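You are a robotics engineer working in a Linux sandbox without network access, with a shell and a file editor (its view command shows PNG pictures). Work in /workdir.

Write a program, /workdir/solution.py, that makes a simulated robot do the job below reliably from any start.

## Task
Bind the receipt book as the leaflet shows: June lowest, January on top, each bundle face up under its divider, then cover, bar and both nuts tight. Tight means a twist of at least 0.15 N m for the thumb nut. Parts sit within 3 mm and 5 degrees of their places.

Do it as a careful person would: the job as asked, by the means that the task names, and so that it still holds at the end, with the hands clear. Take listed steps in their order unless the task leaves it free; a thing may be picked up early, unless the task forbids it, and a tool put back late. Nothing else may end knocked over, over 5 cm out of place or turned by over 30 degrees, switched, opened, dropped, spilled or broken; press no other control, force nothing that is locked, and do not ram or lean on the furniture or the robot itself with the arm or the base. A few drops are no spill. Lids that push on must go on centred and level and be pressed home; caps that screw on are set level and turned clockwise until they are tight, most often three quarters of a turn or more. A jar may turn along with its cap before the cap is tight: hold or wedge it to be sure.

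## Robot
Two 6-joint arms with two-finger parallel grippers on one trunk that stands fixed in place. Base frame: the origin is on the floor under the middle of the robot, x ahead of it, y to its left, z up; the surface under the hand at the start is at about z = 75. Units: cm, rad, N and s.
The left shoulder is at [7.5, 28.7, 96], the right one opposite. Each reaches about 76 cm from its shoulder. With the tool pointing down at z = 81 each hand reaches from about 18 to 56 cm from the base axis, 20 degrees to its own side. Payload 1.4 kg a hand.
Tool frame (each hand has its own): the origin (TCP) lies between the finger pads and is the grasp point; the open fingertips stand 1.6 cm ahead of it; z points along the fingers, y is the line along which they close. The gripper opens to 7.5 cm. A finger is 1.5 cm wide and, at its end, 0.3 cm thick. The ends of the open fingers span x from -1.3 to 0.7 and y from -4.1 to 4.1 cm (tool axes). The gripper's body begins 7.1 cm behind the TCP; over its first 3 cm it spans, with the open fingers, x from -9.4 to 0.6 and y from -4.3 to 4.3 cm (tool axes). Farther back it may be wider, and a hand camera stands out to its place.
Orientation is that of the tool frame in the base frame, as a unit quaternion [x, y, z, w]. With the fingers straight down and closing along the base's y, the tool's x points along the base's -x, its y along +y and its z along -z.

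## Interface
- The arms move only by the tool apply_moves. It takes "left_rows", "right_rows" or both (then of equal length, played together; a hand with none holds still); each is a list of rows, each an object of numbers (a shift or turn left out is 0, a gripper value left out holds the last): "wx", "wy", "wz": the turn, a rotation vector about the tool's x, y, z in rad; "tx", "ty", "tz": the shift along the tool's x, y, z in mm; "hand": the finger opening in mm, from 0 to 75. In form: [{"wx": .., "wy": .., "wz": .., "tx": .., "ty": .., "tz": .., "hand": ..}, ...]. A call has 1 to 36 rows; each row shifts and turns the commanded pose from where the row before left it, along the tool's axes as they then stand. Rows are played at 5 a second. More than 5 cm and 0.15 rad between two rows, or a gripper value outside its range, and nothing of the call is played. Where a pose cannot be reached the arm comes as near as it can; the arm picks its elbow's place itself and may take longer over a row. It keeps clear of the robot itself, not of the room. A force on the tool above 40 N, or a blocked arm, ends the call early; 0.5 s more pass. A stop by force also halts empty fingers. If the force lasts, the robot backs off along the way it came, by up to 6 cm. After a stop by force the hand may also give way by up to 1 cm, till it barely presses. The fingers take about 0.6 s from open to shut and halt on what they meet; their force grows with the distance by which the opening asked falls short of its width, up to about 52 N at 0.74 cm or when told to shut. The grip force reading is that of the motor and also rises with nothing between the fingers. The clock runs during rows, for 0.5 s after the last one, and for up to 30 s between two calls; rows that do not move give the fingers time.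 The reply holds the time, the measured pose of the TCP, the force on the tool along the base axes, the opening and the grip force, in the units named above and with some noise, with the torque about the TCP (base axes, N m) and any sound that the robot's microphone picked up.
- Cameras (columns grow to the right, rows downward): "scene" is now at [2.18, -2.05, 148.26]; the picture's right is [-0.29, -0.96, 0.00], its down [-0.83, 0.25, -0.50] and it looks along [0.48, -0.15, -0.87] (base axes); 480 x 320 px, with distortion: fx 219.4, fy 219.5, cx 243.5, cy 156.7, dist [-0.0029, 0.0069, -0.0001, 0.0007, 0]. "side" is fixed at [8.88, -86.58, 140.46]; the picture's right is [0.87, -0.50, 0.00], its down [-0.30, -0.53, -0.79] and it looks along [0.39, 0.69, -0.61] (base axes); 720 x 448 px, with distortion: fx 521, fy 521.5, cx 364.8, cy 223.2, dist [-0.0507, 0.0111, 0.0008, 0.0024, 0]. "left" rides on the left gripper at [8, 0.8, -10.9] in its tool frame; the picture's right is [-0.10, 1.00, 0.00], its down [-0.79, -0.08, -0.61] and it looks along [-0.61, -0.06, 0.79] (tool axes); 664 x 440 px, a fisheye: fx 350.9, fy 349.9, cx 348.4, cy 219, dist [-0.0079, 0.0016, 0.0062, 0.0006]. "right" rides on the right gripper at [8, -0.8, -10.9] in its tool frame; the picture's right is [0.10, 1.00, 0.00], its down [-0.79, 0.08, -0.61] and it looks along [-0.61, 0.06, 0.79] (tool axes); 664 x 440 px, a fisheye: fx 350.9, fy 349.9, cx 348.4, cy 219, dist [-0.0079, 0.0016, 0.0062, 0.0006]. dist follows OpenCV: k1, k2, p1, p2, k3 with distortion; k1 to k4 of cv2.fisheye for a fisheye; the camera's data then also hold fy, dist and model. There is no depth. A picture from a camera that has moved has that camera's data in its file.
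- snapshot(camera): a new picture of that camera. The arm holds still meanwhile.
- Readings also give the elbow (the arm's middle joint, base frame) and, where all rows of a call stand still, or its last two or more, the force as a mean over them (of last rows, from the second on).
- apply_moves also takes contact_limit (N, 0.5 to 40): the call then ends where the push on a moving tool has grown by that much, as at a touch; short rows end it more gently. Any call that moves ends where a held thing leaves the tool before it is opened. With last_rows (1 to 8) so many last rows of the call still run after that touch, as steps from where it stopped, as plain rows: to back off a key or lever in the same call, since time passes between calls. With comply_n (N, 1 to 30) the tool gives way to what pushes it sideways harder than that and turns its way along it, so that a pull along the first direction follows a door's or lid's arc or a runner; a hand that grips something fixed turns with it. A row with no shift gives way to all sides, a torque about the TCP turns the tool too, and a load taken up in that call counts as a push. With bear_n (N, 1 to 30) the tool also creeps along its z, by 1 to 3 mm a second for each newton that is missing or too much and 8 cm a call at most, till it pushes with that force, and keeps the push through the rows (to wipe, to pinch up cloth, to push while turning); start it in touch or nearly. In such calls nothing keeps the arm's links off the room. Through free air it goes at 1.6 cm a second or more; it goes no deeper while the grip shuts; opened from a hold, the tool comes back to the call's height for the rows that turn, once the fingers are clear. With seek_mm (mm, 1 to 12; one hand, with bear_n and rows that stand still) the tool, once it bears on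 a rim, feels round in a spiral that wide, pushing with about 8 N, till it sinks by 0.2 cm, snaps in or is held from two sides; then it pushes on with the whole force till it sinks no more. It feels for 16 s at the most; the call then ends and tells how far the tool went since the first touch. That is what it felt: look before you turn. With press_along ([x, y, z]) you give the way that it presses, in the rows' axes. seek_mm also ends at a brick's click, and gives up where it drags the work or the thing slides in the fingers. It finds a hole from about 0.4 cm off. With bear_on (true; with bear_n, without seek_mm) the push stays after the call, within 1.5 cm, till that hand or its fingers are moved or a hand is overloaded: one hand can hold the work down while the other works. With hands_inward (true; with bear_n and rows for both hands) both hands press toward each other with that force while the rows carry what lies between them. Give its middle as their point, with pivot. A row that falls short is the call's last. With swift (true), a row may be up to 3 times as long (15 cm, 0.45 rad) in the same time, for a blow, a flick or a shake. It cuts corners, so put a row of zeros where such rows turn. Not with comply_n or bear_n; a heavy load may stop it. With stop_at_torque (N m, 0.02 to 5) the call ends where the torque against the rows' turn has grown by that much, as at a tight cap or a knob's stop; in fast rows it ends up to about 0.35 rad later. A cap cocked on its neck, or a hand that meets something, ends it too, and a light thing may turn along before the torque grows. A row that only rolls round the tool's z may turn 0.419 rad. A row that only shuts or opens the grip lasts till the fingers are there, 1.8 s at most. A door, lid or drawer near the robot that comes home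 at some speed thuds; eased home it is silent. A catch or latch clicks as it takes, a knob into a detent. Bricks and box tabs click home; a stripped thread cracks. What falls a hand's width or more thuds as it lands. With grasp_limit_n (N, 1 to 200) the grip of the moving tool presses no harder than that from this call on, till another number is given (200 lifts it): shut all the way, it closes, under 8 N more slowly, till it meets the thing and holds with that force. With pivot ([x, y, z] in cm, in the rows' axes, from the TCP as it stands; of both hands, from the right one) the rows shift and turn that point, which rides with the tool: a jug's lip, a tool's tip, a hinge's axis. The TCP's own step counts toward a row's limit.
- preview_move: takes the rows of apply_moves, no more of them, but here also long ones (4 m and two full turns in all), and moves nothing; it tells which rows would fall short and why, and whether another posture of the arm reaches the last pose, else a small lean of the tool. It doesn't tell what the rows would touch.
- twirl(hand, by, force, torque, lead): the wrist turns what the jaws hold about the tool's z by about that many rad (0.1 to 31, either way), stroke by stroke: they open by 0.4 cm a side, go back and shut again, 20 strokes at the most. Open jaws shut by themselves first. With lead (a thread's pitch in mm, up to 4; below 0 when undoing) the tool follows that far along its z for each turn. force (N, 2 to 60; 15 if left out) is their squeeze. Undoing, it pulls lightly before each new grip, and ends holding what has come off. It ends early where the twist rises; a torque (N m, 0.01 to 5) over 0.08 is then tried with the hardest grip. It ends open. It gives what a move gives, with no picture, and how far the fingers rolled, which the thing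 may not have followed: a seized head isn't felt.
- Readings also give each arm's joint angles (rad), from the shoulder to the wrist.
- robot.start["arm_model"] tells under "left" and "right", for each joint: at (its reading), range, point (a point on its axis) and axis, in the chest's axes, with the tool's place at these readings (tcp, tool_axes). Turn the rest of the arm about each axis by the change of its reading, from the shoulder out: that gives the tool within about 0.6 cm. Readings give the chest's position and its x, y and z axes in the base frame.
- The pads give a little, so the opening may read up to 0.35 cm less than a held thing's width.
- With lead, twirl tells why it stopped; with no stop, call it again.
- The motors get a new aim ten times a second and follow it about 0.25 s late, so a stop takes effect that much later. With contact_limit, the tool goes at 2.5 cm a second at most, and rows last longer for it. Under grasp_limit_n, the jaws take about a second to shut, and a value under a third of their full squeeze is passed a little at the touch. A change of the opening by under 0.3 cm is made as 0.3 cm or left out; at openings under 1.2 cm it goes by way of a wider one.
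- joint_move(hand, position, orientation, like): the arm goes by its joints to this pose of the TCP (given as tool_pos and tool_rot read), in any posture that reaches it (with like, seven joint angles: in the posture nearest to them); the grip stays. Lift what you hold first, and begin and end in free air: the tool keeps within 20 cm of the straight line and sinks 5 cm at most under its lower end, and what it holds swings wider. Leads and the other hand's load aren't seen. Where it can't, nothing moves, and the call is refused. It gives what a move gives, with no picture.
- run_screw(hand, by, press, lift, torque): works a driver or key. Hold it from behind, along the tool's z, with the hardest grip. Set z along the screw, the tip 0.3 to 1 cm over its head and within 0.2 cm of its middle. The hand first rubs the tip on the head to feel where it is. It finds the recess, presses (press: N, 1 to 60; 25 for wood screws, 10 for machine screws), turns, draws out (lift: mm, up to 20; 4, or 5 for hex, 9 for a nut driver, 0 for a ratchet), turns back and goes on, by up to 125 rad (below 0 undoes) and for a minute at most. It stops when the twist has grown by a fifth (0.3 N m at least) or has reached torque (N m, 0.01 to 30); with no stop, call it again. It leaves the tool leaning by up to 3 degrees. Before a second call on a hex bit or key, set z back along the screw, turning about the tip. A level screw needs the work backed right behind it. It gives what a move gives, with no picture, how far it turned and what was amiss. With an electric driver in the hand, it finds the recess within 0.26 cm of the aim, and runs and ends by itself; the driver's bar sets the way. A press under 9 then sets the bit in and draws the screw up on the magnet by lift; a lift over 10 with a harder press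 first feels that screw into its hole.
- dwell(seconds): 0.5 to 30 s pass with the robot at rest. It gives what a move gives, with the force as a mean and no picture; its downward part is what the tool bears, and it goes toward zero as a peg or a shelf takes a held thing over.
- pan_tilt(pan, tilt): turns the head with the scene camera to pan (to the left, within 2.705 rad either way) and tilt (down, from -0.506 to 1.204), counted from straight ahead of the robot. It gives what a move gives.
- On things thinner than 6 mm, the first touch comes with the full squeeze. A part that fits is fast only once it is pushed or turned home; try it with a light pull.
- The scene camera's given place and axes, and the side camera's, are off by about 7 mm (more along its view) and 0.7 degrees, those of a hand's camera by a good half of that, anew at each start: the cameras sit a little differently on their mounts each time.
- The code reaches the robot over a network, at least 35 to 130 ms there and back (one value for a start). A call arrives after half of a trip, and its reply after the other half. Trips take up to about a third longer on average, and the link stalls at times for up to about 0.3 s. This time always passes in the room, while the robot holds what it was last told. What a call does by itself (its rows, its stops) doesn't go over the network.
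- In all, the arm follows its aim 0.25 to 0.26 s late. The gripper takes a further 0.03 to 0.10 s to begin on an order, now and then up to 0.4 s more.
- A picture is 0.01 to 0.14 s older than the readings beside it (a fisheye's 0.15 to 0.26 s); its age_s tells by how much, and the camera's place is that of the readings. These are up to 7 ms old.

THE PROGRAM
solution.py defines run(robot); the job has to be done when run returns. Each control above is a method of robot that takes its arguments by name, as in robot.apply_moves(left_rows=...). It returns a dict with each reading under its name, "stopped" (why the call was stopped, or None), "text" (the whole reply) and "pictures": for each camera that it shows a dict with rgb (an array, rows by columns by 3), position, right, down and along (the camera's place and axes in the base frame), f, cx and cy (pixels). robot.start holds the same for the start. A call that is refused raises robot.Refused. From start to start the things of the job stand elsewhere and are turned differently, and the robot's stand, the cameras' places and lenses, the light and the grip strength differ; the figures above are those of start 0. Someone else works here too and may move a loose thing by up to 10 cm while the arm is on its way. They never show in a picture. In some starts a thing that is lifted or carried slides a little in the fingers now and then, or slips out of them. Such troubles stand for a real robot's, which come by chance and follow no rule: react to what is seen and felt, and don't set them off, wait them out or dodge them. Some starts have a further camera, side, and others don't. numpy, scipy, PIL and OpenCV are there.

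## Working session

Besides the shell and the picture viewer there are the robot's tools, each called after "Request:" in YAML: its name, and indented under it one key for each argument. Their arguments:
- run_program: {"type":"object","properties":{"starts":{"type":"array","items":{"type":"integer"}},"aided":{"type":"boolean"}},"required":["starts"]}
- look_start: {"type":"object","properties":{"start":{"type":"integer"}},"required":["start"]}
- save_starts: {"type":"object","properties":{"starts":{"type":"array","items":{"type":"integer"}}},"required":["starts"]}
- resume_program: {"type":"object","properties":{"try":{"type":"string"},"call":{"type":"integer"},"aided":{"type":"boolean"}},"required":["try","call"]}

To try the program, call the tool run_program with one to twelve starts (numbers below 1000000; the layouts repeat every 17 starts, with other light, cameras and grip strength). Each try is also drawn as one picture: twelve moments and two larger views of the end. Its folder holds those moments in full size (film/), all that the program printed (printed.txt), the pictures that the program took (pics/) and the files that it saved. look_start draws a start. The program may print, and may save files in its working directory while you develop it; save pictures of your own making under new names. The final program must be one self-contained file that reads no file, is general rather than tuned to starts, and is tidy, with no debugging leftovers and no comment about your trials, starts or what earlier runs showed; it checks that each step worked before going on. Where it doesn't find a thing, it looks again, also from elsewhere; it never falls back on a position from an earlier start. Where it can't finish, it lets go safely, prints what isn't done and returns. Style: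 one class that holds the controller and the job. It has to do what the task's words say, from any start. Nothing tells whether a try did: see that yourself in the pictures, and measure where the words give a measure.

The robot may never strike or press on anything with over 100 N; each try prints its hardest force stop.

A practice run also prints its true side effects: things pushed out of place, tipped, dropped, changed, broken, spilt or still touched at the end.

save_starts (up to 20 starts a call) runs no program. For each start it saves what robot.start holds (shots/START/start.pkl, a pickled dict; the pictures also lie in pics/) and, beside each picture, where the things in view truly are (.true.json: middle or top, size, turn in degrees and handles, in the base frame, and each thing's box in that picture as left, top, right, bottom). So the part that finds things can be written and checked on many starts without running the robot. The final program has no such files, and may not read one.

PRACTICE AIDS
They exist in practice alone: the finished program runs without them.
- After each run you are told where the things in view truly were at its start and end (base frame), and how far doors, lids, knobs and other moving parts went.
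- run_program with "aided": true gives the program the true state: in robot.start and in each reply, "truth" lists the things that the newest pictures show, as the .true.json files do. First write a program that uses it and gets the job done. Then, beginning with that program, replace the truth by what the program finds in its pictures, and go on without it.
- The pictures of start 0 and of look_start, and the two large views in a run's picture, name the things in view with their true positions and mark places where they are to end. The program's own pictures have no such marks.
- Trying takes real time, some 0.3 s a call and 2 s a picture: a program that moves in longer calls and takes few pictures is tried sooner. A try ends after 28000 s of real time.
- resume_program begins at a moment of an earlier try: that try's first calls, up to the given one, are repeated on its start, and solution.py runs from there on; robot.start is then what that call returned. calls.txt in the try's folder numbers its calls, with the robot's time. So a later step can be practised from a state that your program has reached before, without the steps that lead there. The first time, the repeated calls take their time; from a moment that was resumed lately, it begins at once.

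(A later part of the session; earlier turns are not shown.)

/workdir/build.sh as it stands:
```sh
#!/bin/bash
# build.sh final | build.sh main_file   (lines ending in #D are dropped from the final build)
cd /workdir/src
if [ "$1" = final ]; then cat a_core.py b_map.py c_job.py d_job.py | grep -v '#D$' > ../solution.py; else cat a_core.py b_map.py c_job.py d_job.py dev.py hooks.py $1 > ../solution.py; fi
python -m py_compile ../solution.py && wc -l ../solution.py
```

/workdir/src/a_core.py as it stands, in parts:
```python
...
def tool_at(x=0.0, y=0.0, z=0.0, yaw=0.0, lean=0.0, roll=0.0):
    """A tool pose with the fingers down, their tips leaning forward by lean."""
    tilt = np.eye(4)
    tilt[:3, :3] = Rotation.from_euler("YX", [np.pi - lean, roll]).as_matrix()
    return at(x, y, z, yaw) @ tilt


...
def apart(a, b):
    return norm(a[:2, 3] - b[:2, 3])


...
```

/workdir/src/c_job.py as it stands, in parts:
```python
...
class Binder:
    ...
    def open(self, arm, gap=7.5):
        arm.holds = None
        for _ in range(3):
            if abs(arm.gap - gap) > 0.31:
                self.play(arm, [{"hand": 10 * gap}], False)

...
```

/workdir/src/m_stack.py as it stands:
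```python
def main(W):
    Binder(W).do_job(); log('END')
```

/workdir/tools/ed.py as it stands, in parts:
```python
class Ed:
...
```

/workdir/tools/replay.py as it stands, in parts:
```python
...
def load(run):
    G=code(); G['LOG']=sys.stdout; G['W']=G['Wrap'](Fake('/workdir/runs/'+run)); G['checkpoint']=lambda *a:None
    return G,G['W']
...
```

View /workdir/v/ends.png

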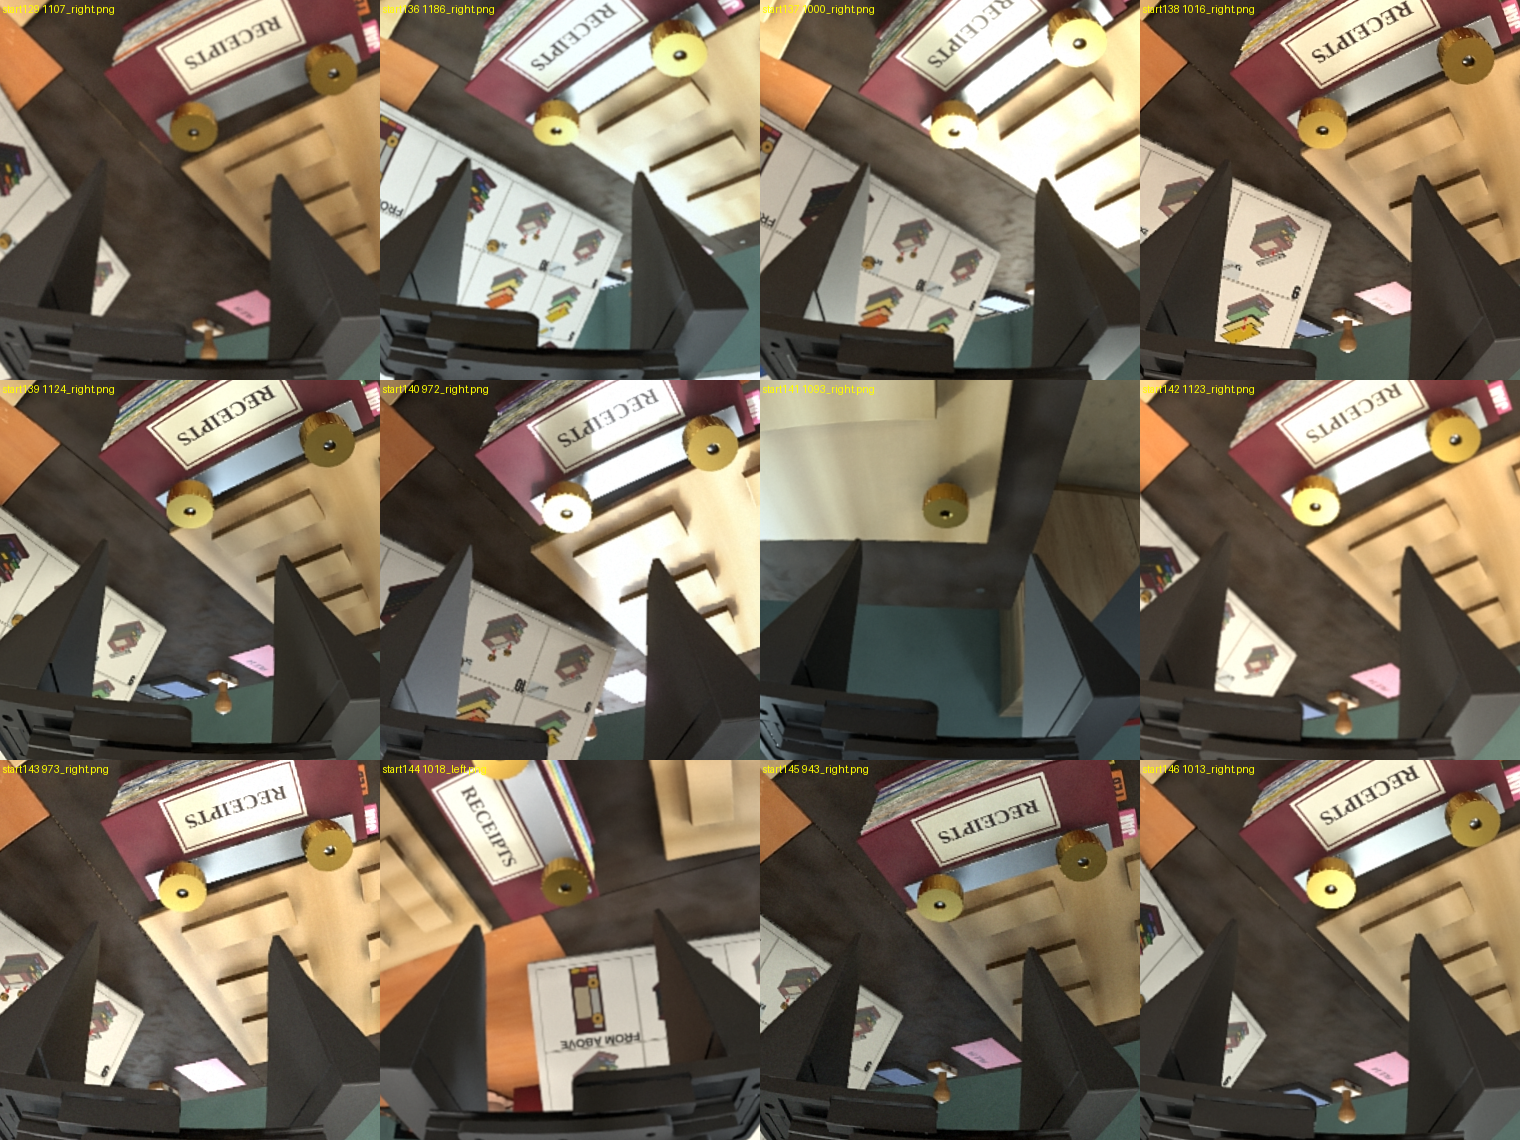

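```bash
cd /workdir; cat > tools/cross.py <<'E'
# how far across did each arm go in the recorded dev runs, and was it ever told that it meets the other arm
import glob,pickle,numpy as np
rows=[]
for f in sorted(glob.glob('runs/0[12]*/rec.pkl')):
    try: st,rec=pickle.load(open(f,'rb'))
    except Exception as e: continue
    best={'left':(-99,),'right':(-99,)}; met=[]
    for k,kw,e in rec:
        if 'left_tool_pos' not in e: continue
        for s,sg in (('left',-1),('right',1)):
            p=e[s+'_tool_pos']
            if p[1]*sg>best[s][0]: best[s]=(p[1]*sg,p[0],p[2])
        for a,b in e.items():
            if 'other arm' in str(b) or 'other arm' in a: met.append((np.round(e['left_tool_pos']),np.round(e['right_tool_pos'])))
    rows.append((f.split('/')[1],best,len(met),met[:1]))
for r in rows:
    if r[2] or max(r[1]['left'][0],r[1]['right'][0])>11: print(r)
print(len(rows))
E
python tools/cross.py | cut -c1-230 | tail -40; cat /tmp/u4_old.txt
```

```text
('015_start30', {'left': (2.73, 42.73, 91.45), 'right': (11.4, 34.48, 82.18)}, 0, [])
('018_start35', {'left': (8.98, 42.69, 89.66), 'right': (13.11, 37.02, 78.77)}, 0, [])
('018_start38', {'left': (7.7, 40.47, 81.25), 'right': (14.27, 29.26, 82.33)}, 0, [])
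('018_start39', {'left': (16.3, 28.79, 79.79), 'right': (14.42, 32.28, 81.02)}, 0, [])
('018_start41', {'left': (14.04, 23.81, 79.68), 'right': (0.65, 31.47, 85.52)}, 0, [])
('018_start43', {'left': (14.76, 28.65, 83.52), 'right': (0.31, 40.92, 85.1)}, 0, [])
('018_start46', {'left': (5.62, 30.31, 78.46), 'right': (14.82, 33.69, 79.71)}, 0, [])
('018_start47', {'left': (2.43, 45.37, 87.49), 'right': (11.25, 34.67, 82.15)}, 0, [])
('018_start49', {'left': (14.29, 24.08, 79.28), 'right': (18.73, 27.18, 79.54)}, 0, [])
('019_start36', {'left': (8.29, 38.06, 89.12), 'right': (12.78, 28.52, 79.37)}, 0, [])
('019_start37', {'left': (6.32, 29.73, 76.87), 'right': (14.73, 33.5, 78.96)}, 0, [])
('019_start44', {'left': (7.83, 40.5, 81.56), 'right': (16.26, 26.33, 81.67)}, 0, [])
('019_start45', {'left': (11.38, 25.24, 78.23), 'right': (19.12, 27.57, 81.68)}, 0, [])
('019_start52', {'left': (8.7, 42.86, 89.46), 'right': (13.23, 37.37, 79.33)}, 0, [])
('019_start56', {'left': (16.2, 28.82, 79.86), 'right': (14.35, 32.3, 79.25)}, 0, [])
('020_start1', {'left': (8.93, 42.5, 89.69), 'right': (13.12, 37.17, 80.67)}, 0, [])
('020_start11', {'left': (9.83, 34.34, 89.46), 'right': (19.08, 27.52, 78.89)}, 0, [])
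('020_start13', {'left': (2.42, 45.55, 80.06), 'right': (11.16, 34.41, 80.11)}, 0, [])
('020_start2', {'left': (15.3, 34.23, 78.58), 'right': (12.78, 28.56, 82.66)}, 0, [])
('020_start3', {'left': (6.92, 43.66, 87.99), 'right': (14.77, 33.26, 81.16)}, 0, [])
('020_start39', {'left': (14.17, 38.61, 91.34), 'right': (14.54, 31.98, 81.95)}, 0, [])
('020_start43', {'left': (14.83, 28.46, 78.08), 'right': (0.22, 38.92, 89.55)}, 0, [])
('020_start46', {'left': (6.09, 30.39, 78.51), 'right': (14.7, 33.56, 79.05)}, 0, [])
('023_start5', {'left': (13.94, 38.62, 91.03), 'right': (-8.88, 28.61, 95.68)}, 0, [])
('024_start103', {'left': (9.08, 42.71, 89.57), 'right': (13.18, 37.04, 82.43)}, 0, [])
('024_start105', {'left': (6.38, 29.95, 80.06), 'right': (14.72, 33.15, 84.15)}, 0, [])
('024_start107', {'left': (14.16, 38.5, 91.36), 'right': (14.49, 32.27, 82.5)}, 0, [])
('024_start11', {'left': (10.08, 26.66, 87.71), 'right': (19.18, 27.53, 79.43)}, 0, [])
('024_start13', {'left': (2.54, 45.98, 86.16), 'right': (11.33, 34.44, 82.16)}, 0, [])
('024_start2', {'left': (10.76, 24.63, 81.31), 'right': (12.89, 27.37, 80.25)}, 0, [])
('024_start43', {'left': (14.76, 28.64, 78.23), 'right': (5.18, 33.59, 79.36)}, 0, [])
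('024_start46', {'left': (10.81, 35.92, 77.03), 'right': (14.69, 33.42, 80.47)}, 0, [])
('024_start58', {'left': (14.11, 24.09, 79.46), 'right': (6.09, 31.28, 88.21)}, 0, [])
('026_start11', {'left': (12.98, 22.84, 77.15), 'right': (10.99, 29.02, 79.84)}, 0, [])
('026_start2', {'left': (9.83, 37.67, 89.64), 'right': (12.65, 28.44, 81.77)}, 0, [])
('026_start3', {'left': (11.29, 32.95, 83.5), 'right': (14.64, 33.63, 79.08)}, 0, [])
('026_start43', {'left': (14.79, 28.28, 83.27), 'right': (-1.44, 40.56, 77.9)}, 0, [])
('026_start46', {'left': (11.62, 30.75, 82.33), 'right': (14.72, 33.63, 78.89)}, 0, [])
('026_start5', {'left': (13.93, 38.65, 91.02), 'right': (14.54, 32.13, 81.66)}, 0, [])
92
 0 r12 r12 l24>r12 r12 l12>r12 r12 l12>r12 r12 r12 r12 l16>r12 r12 r16 r12 l16_r20 (r28 1.1 -1.1) l20_r16 (r12 1.1 -1.1)  4s
 1 r12 r12 r16 r12 r16 r12 l32>r16 r12 r12 r12 l20>r12 r12 r20 r12 l12>r16 (r20 1.1 -1.1) l24>r12 (r12 1.1 -1.1)  3s
 2 r12 r12 r12 r12 l16 r12 l16 r12 r12 r12 l16 r12 r12 r12 l20 (r12 1.1 -1.1) l12 (r12 1.1 -1.1)  1s
 3 r16 r12 l12>r16 r12 l12>r16 r12 l12>r16 r12 r12 r12 l12>r12 r12 r12 r12 l16_r20 (r16 1.1 -1.1) l12 (r12 1.1 -1.1)  4s
 5 r12 r12 r12 r12 r12 r12 l24>r12 r12 r12 r12 l12>r12 r12 r12 r12 l12>r12 (r12 1.1 -1.1) l12>r12 (r12 1.1 -1.1)  3s
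 7 l12 r12 l12 r12 l0 r12 l12 r0 l12 r12 l12 r12 r12 r12 l12 (r12 1.1 -1.1) l12 (r12 1.1 -1.1)  1s
 8 l12 r12 l12 r12 l12 r12 l12 r12 l12 r12 l12 r12 r12 r12 l12 (l12 1.2 -0.9) l12 (l12 1.4 -0.8)  1s
 9 l12 r12 l12 r12 l12 r12 l12 r12 l12 r12 l12 r12 r12 r12 l12 (r12 1.1 -1.1) l12 (r12 1.1 -1.1)  1s
11 r12 r12 r12 r12 l12>r12 r12 l12>r12 r12 r12 r12 l12>r12 r12 r12 r12 l16_r9 (r12 1.1 -1.1) l16 (r12 1.1 -1.1)  3s
13 l16 r12 l16 r12 l16 r12 l16 r12 r12 r12 l16 r12 r12 r12 l20 (r28 1.1 -1.1) l12 (r12 1.1 -1.1)  2s
16 l12 r16 l12 l12 l12 r16 l12 r16 l12 r16 l12 r16 r16 r20 l16 (l16 1.1 -1.1) l12 (l12 1.2 -0.9)  2s
```

```bash
cd /workdir; cat tools/ed.py; python - <<'E'
import sys; sys.path.insert(0,'tools')
from ed import Ed
a=Ed('a_core.py')
a('''def reaches(arm, *goals):
    """Whether the arm gets to all these poses with hand and camera clear of the robot's plate and its own foot."""
    for goal in goals:
        angles, miss''','''def parked(sign):
    return tool_at(26, 34 * sign, 93)


def reaches(arm, *goals):
    """Whether the arm gets to all these poses, clear of the robot's plate, its own foot and the other, parked hand."""
    for goal in goals:
        if apart(goal, parked(-arm.sign)) < 18:
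            return False
        angles, miss''')
c=Ed('c_job.py')
c("rest = tool_at(26, 34 * arm.sign, 93)","rest = parked(arm.sign)")
E
./build.sh m_stack.py; python tools/u4.py > /tmp/u4_new.txt; cat /tmp/u4_new.txt; ./build.sh final; diff solution.py bak/final_029.py
```

```text
class Ed:
    def __init__(s,f): s.f='/workdir/src/'+f; s.s=open(s.f).read()
    def __call__(s,a,b):
        assert s.s.count(a)==1,(s.s.count(a),a); s.s=s.s.replace(a,b); open(s.f,'w').write(s.s)
    def span(s,a,b,new):
        assert s.s.count(a)==1,(s.s.count(a),a); i=s.s.index(a); j=s.s.index(b,i+1) if b else len(s.s); s.s=s.s[:i]+new+s.s[j:]; open(s.f,'w').write(s.s)
1716 ../solution.py
 0 r12 r12 l24>r12 r12 l12>r12 r12 l12>r12 r12 r12 r12 l16>r12 r12 r16 r12 l16_r20 (r28 1.1 -1.1) l20_r16 (r12 1.1 -1.1)  7s
 1 r12 r12 r16 r12 r16 r12 l32>r16 r12 r12 r12 l20>r12 r12 r20 r12 l12>r16 (r20 1.1 -1.1) l24>r12 (r12 1.1 -1.1)  5s
 2 r12 r12 r12 r12 l16 r12 l16 r12 r12 r12 l16 r12 r12 r12 l20 (r12 1.1 -1.1) l12 (r12 1.1 -1.1)  2s
 3 r16 r12 l12>r16 r12 l12>r16 r12 l12>r16 r12 r12 r12 l12>r12 r12 r12 r12 l16_r20 (r16 1.1 -1.1) l12 (r12 1.1 -1.1)  6s
 5 r12 r12 r12 r12 r12 r12 l24>r12 r12 r12 r12 l12>r12 r12 r12 r12 l12>r12 (r12 1.1 -1.1) l12>r12 (r12 1.1 -1.1)  4s
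 7 l12 r12 l12 r12 l0 r12 l12 r0 l12 r12 l12 r12 r12 r12 l12 (r12 1.1 -1.1) l12 (r12 1.1 -1.1)  2s
 8 l12 r12 l12 r12 l12 r12 l12 r12 l12 r12 l12 r12 r12 r12 l12 (l12 1.2 -0.9) l12 (l12 1.4 -0.8)  2s
 9 l12 r12 l12 r12 l12 r12 l12 r12 l12 r12 l12 r12 r12 r12 l12 (r12 1.1 -1.1) l12 (r12 1.1 -1.1)  2s
11 r12 r12 r12 r12 l12>r12 r12 l12>r12 r12 r12 r12 l12>r12 r12 r12 r12 l16_r9 (r12 1.1 -1.1) l16 (r12 1.1 -1.1)  4s
13 l16 r12 l16 r12 l16 r12 l16 r12 r12 r12 l16 r12 r12 r12 l20 (r28 1.1 -1.1) l12 (r12 1.1 -1.1)  2s
16 l12 r16 l12 l12 l12 r16 l12 r16 l12 r16 l12 r16 r16 r20 l16 (l16 1.1 -1.1) l12 (l12 1.2 -0.9)  3s
1582 ../solution.py
220,223d219
< def parked(sign):
<     return tool_at(26, 34 * sign, 93)
< 
< 
225c221
<     """Whether the arm gets to all these poses, clear of the robot's plate, its own foot and the other, parked hand."""
---
>     """Whether the arm gets to all these poses with hand and camera clear of the robot's plate and its own foot."""
227,228d222
<         if apart(goal, parked(-arm.sign)) < 18:
<             return False
826c820
<         rest = parked(arm.sign)
---
>         rest = tool_at(26, 34 * arm.sign, 93)[ WARN:0@0.461] global loadsave.cpp:275 findDecoder imread_('/workdir/runs/011_start7/pics/000_scene.png'): can't open/read file: check file path/integrity
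[ WARN:0@0.462] global loadsave.cpp:275 findDecoder imread_('/workdir/runs/011_start7/pics/000_scene.png'): can't open/read file: check file path/integrity
[ WARN:0@0.462] global loadsave.cpp:275 findDecoder imread_('/workdir/runs/011_start7/pics/000_right.png'): can't open/read file: check file path/integrity
[ WARN:0@0.462] global loadsave.cpp:275 findDecoder imread_('/workdir/runs/011_start7/pics/000_left.png'): can't open/read file: check file path/integrity
[ WARN:0@0.462] global loadsave.cpp:275 findDecoder imread_('/workdir/runs/011_start7/pics/000_right.png'): can't open/read file: check file path/integrity
[ WARN:0@0.462] global loadsave.cpp:275 findDecoder imread_('/workdir/runs/011_start7/pics/000_left.png'): can't open/read file: check file path/integrity
[ WARN:0@0.462] global loadsave.cpp:275 findDecoder imread_('/workdir/runs/011_start7/pics/000_side.png'): can't open/read file: check file path/integrity
[ WARN:0@0.462] global loadsave.cpp:275 findDecoder imread_('/workdir/runs/011_start7/pics/000_side.png'): can't open/read file: check file path/integrity
[ WARN:0@2.335] global loadsave.cpp:275 findDecoder imread_('/workdir/runs/011_start7/pics/000_scene.png'): can't open/read file: check file path/integrity
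[ WARN:0@2.335] global loadsave.cpp:275 findDecoder imread_('/workdir/runs/011_start7/pics/000_right.png'): can't open/read file: check file path/integrity
[ WARN:0@2.335] global loadsave.cpp:275 findDecoder imread_('/workdir/runs/011_start7/pics/000_left.png'): can't open/read file: check file path/integrity
[ WARN:0@2.335] global loadsave.cpp:275 findDecoder imread_('/workdir/runs/011_start7/pics/000_side.png'): can't open/read file: check file path/integrity
[ WARN:0@7.437] global loadsave.cpp:275 findDecoder imread_('/workdir/runs/011_start7/pics/000_scene.png'): can't open/read file: check file path/integrity
[ WARN:0@7.437] global loadsave.cpp:275 findDecoder imread_('/workdir/runs/011_start7/pics/000_right.png'): can't open/read file: check file path/integrity
[ WARN:0@7.437] global loadsave.cpp:275 findDecoder imread_('/workdir/runs/011_start7/pics/000_left.png'): can't open/read file: check file path/integrity
[ WARN:0@7.437] global loadsave.cpp:275 findDecoder imread_('/workdir/runs/011_start7/pics/000_side.png'): can't open/read file: check file path/integrity
[ WARN:0@7.972] global loadsave.cpp:275 findDecoder imread_('/workdir/runs/011_start7/pics/000_scene.png'): can't open/read file: check file path/integrity
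[ WARN:0@7.972] global loadsave.cpp:275 findDecoder imread_('/workdir/runs/011_start7/pics/000_right.png'): can't open/read file: check file path/integrity
[ WARN:0@7.972] global loadsave.cpp:275 findDecoder imread_('/workdir/runs/011_start7/pics/000_left.png'): can't open/read file: check file path/integrity
[ WARN:0@7.972] global loadsave.cpp:275 findDecoder imread_('/workdir/runs/011_start7/pics/000_side.png'): can't open/read file: check file path/integrity
[ WARN:0@12.035] global loadsave.cpp:275 findDecoder imread_('/workdir/runs/011_start7/pics/000_scene.png'): can't open/read file: check file path/integrity
[ WARN:0@12.035] global loadsave.cpp:275 findDecoder imread_('/workdir/runs/011_start7/pics/000_right.png'): can't open/read file: check file path/integrity
[ WARN:0@12.035] global loadsave.cpp:275 findDecoder imread_('/workdir/runs/011_start7/pics/000_left.png'): can't open/read file: check file path/integrity
[ WARN:0@12.035] global loadsave.cpp:275 findDecoder imread_('/workdir/runs/011_start7/pics/000_side.png'): can't open/read file: check file path/integrity
[ WARN:0@12.506] global loadsave.cpp:275 findDecoder imread_('/workdir/runs/011_start7/pics/000_scene.png'): can't open/read file: check file path/integrity
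[ WARN:0@12.506] global loadsave.cpp:275 findDecoder imread_('/workdir/runs/011_start7/pics/000_right.png'): can't open/read file: check file path/integrity
[ WARN:0@12.506] global loadsave.cpp:275 findDecoder imread_('/workdir/runs/011_start7/pics/000_left.png'): can't open/read file: check file path/integrity
[ WARN:0@12.506] global loadsave.cpp:275 findDecoder imread_('/workdir/runs/011_start7/pics/000_side.png'): can't open/read file: check file path/integrity
[ WARN:0@13.557] global loadsave.cpp:275 findDecoder imread_('/workdir/runs/011_start7/pics/000_scene.png'): can't open/read file: check file path/integrity
[ WARN:0@13.557] global loadsave.cpp:275 findDecoder imread_('/workdir/runs/011_start7/pics/000_right.png'): can't open/read file: check file path/integrity
[ WARN:0@13.557] global loadsave.cpp:275 findDecoder imread_('/workdir/runs/011_start7/pics/000_left.png'): can't open/read file: check file path/integrity
[ WARN:0@13.557] global loadsave.cpp:275 findDecoder imread_('/workdir/runs/011_start7/pics/000_side.png'): can't open/read file: check file path/integrity
[ WARN:0@14.314] global loadsave.cpp:275 findDecoder imread_('/workdir/runs/011_start7/pics/000_scene.png'): can't open/read file: check file path/integrity
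[ WARN:0@14.314] global loadsave.cpp:275 findDecoder imread_('/workdir/runs/011_start7/pics/000_right.png'): can't open/read file: check file path/integrity
[ WARN:0@14.314] global loadsave.cpp:275 findDecoder imread_('/workdir/runs/011_start7/pics/000_left.png'): can't open/read file: check file path/integrity
[ WARN:0@14.314] global loadsave.cpp:275 findDecoder imread_('/workdir/runs/011_start7/pics/000_side.png'): can't open/read file: check file path/integrity
[ WARN:0@16.151] global loadsave.cpp:275 findDecoder imread_('/workdir/runs/011_start7/pics/000_scene.png'): can't open/read file: check file path/integrity
[ WARN:0@16.151] global loadsave.cpp:275 findDecoder imread_('/workdir/runs/011_start7/pics/000_right.png'): can't open/read file: check file path/integrity
[ WARN:0@16.151] global loadsave.cpp:275 findDecoder imread_('/workdir/runs/011_start7/pics/000_left.png'): can't open/read file: check file path/integrity
[ WARN:0@16.151] global loadsave.cpp:275 findDecoder imread_('/workdir/runs/011_start7/pics/000_side.png'): can't open/read file: check file path/integrity
[ WARN:0@17.517] global loadsave.cpp:275 findDecoder imread_('/workdir/runs/011_start7/pics/000_scene.png'): can't open/read file: check file path/integrity
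[ WARN:0@17.517] global loadsave.cpp:275 findDecoder imread_('/workdir/runs/011_start7/pics/000_right.png'): can't open/read file: check file path/integrity
[ WARN:0@17.517] global loadsave.cpp:275 findDecoder imread_('/workdir/runs/011_start7/pics/000_left.png'): can't open/read file: check file path/integrity
[ WARN:0@17.517] global loadsave.cpp:275 findDecoder imread_('/workdir/runs/011_start7/pics/000_side.png'): can't open/read file: check file path/integrity
```

```bash
cd /workdir; python tools/lint.py; cp solution.py bak/final_034.py; cp -r src bak/src_ctx11_1
grep -n "#D\|log(" solution.py | head
```

```text
undefined []
unused ['_', 'run', '__init__']
unused fields []
rows_to no self
tool no self
discover no self
survey_poses no self
fit_posts no self
self.missing set()
465:    logs = np.log(np.asarray(rgb) + 10.0)
```

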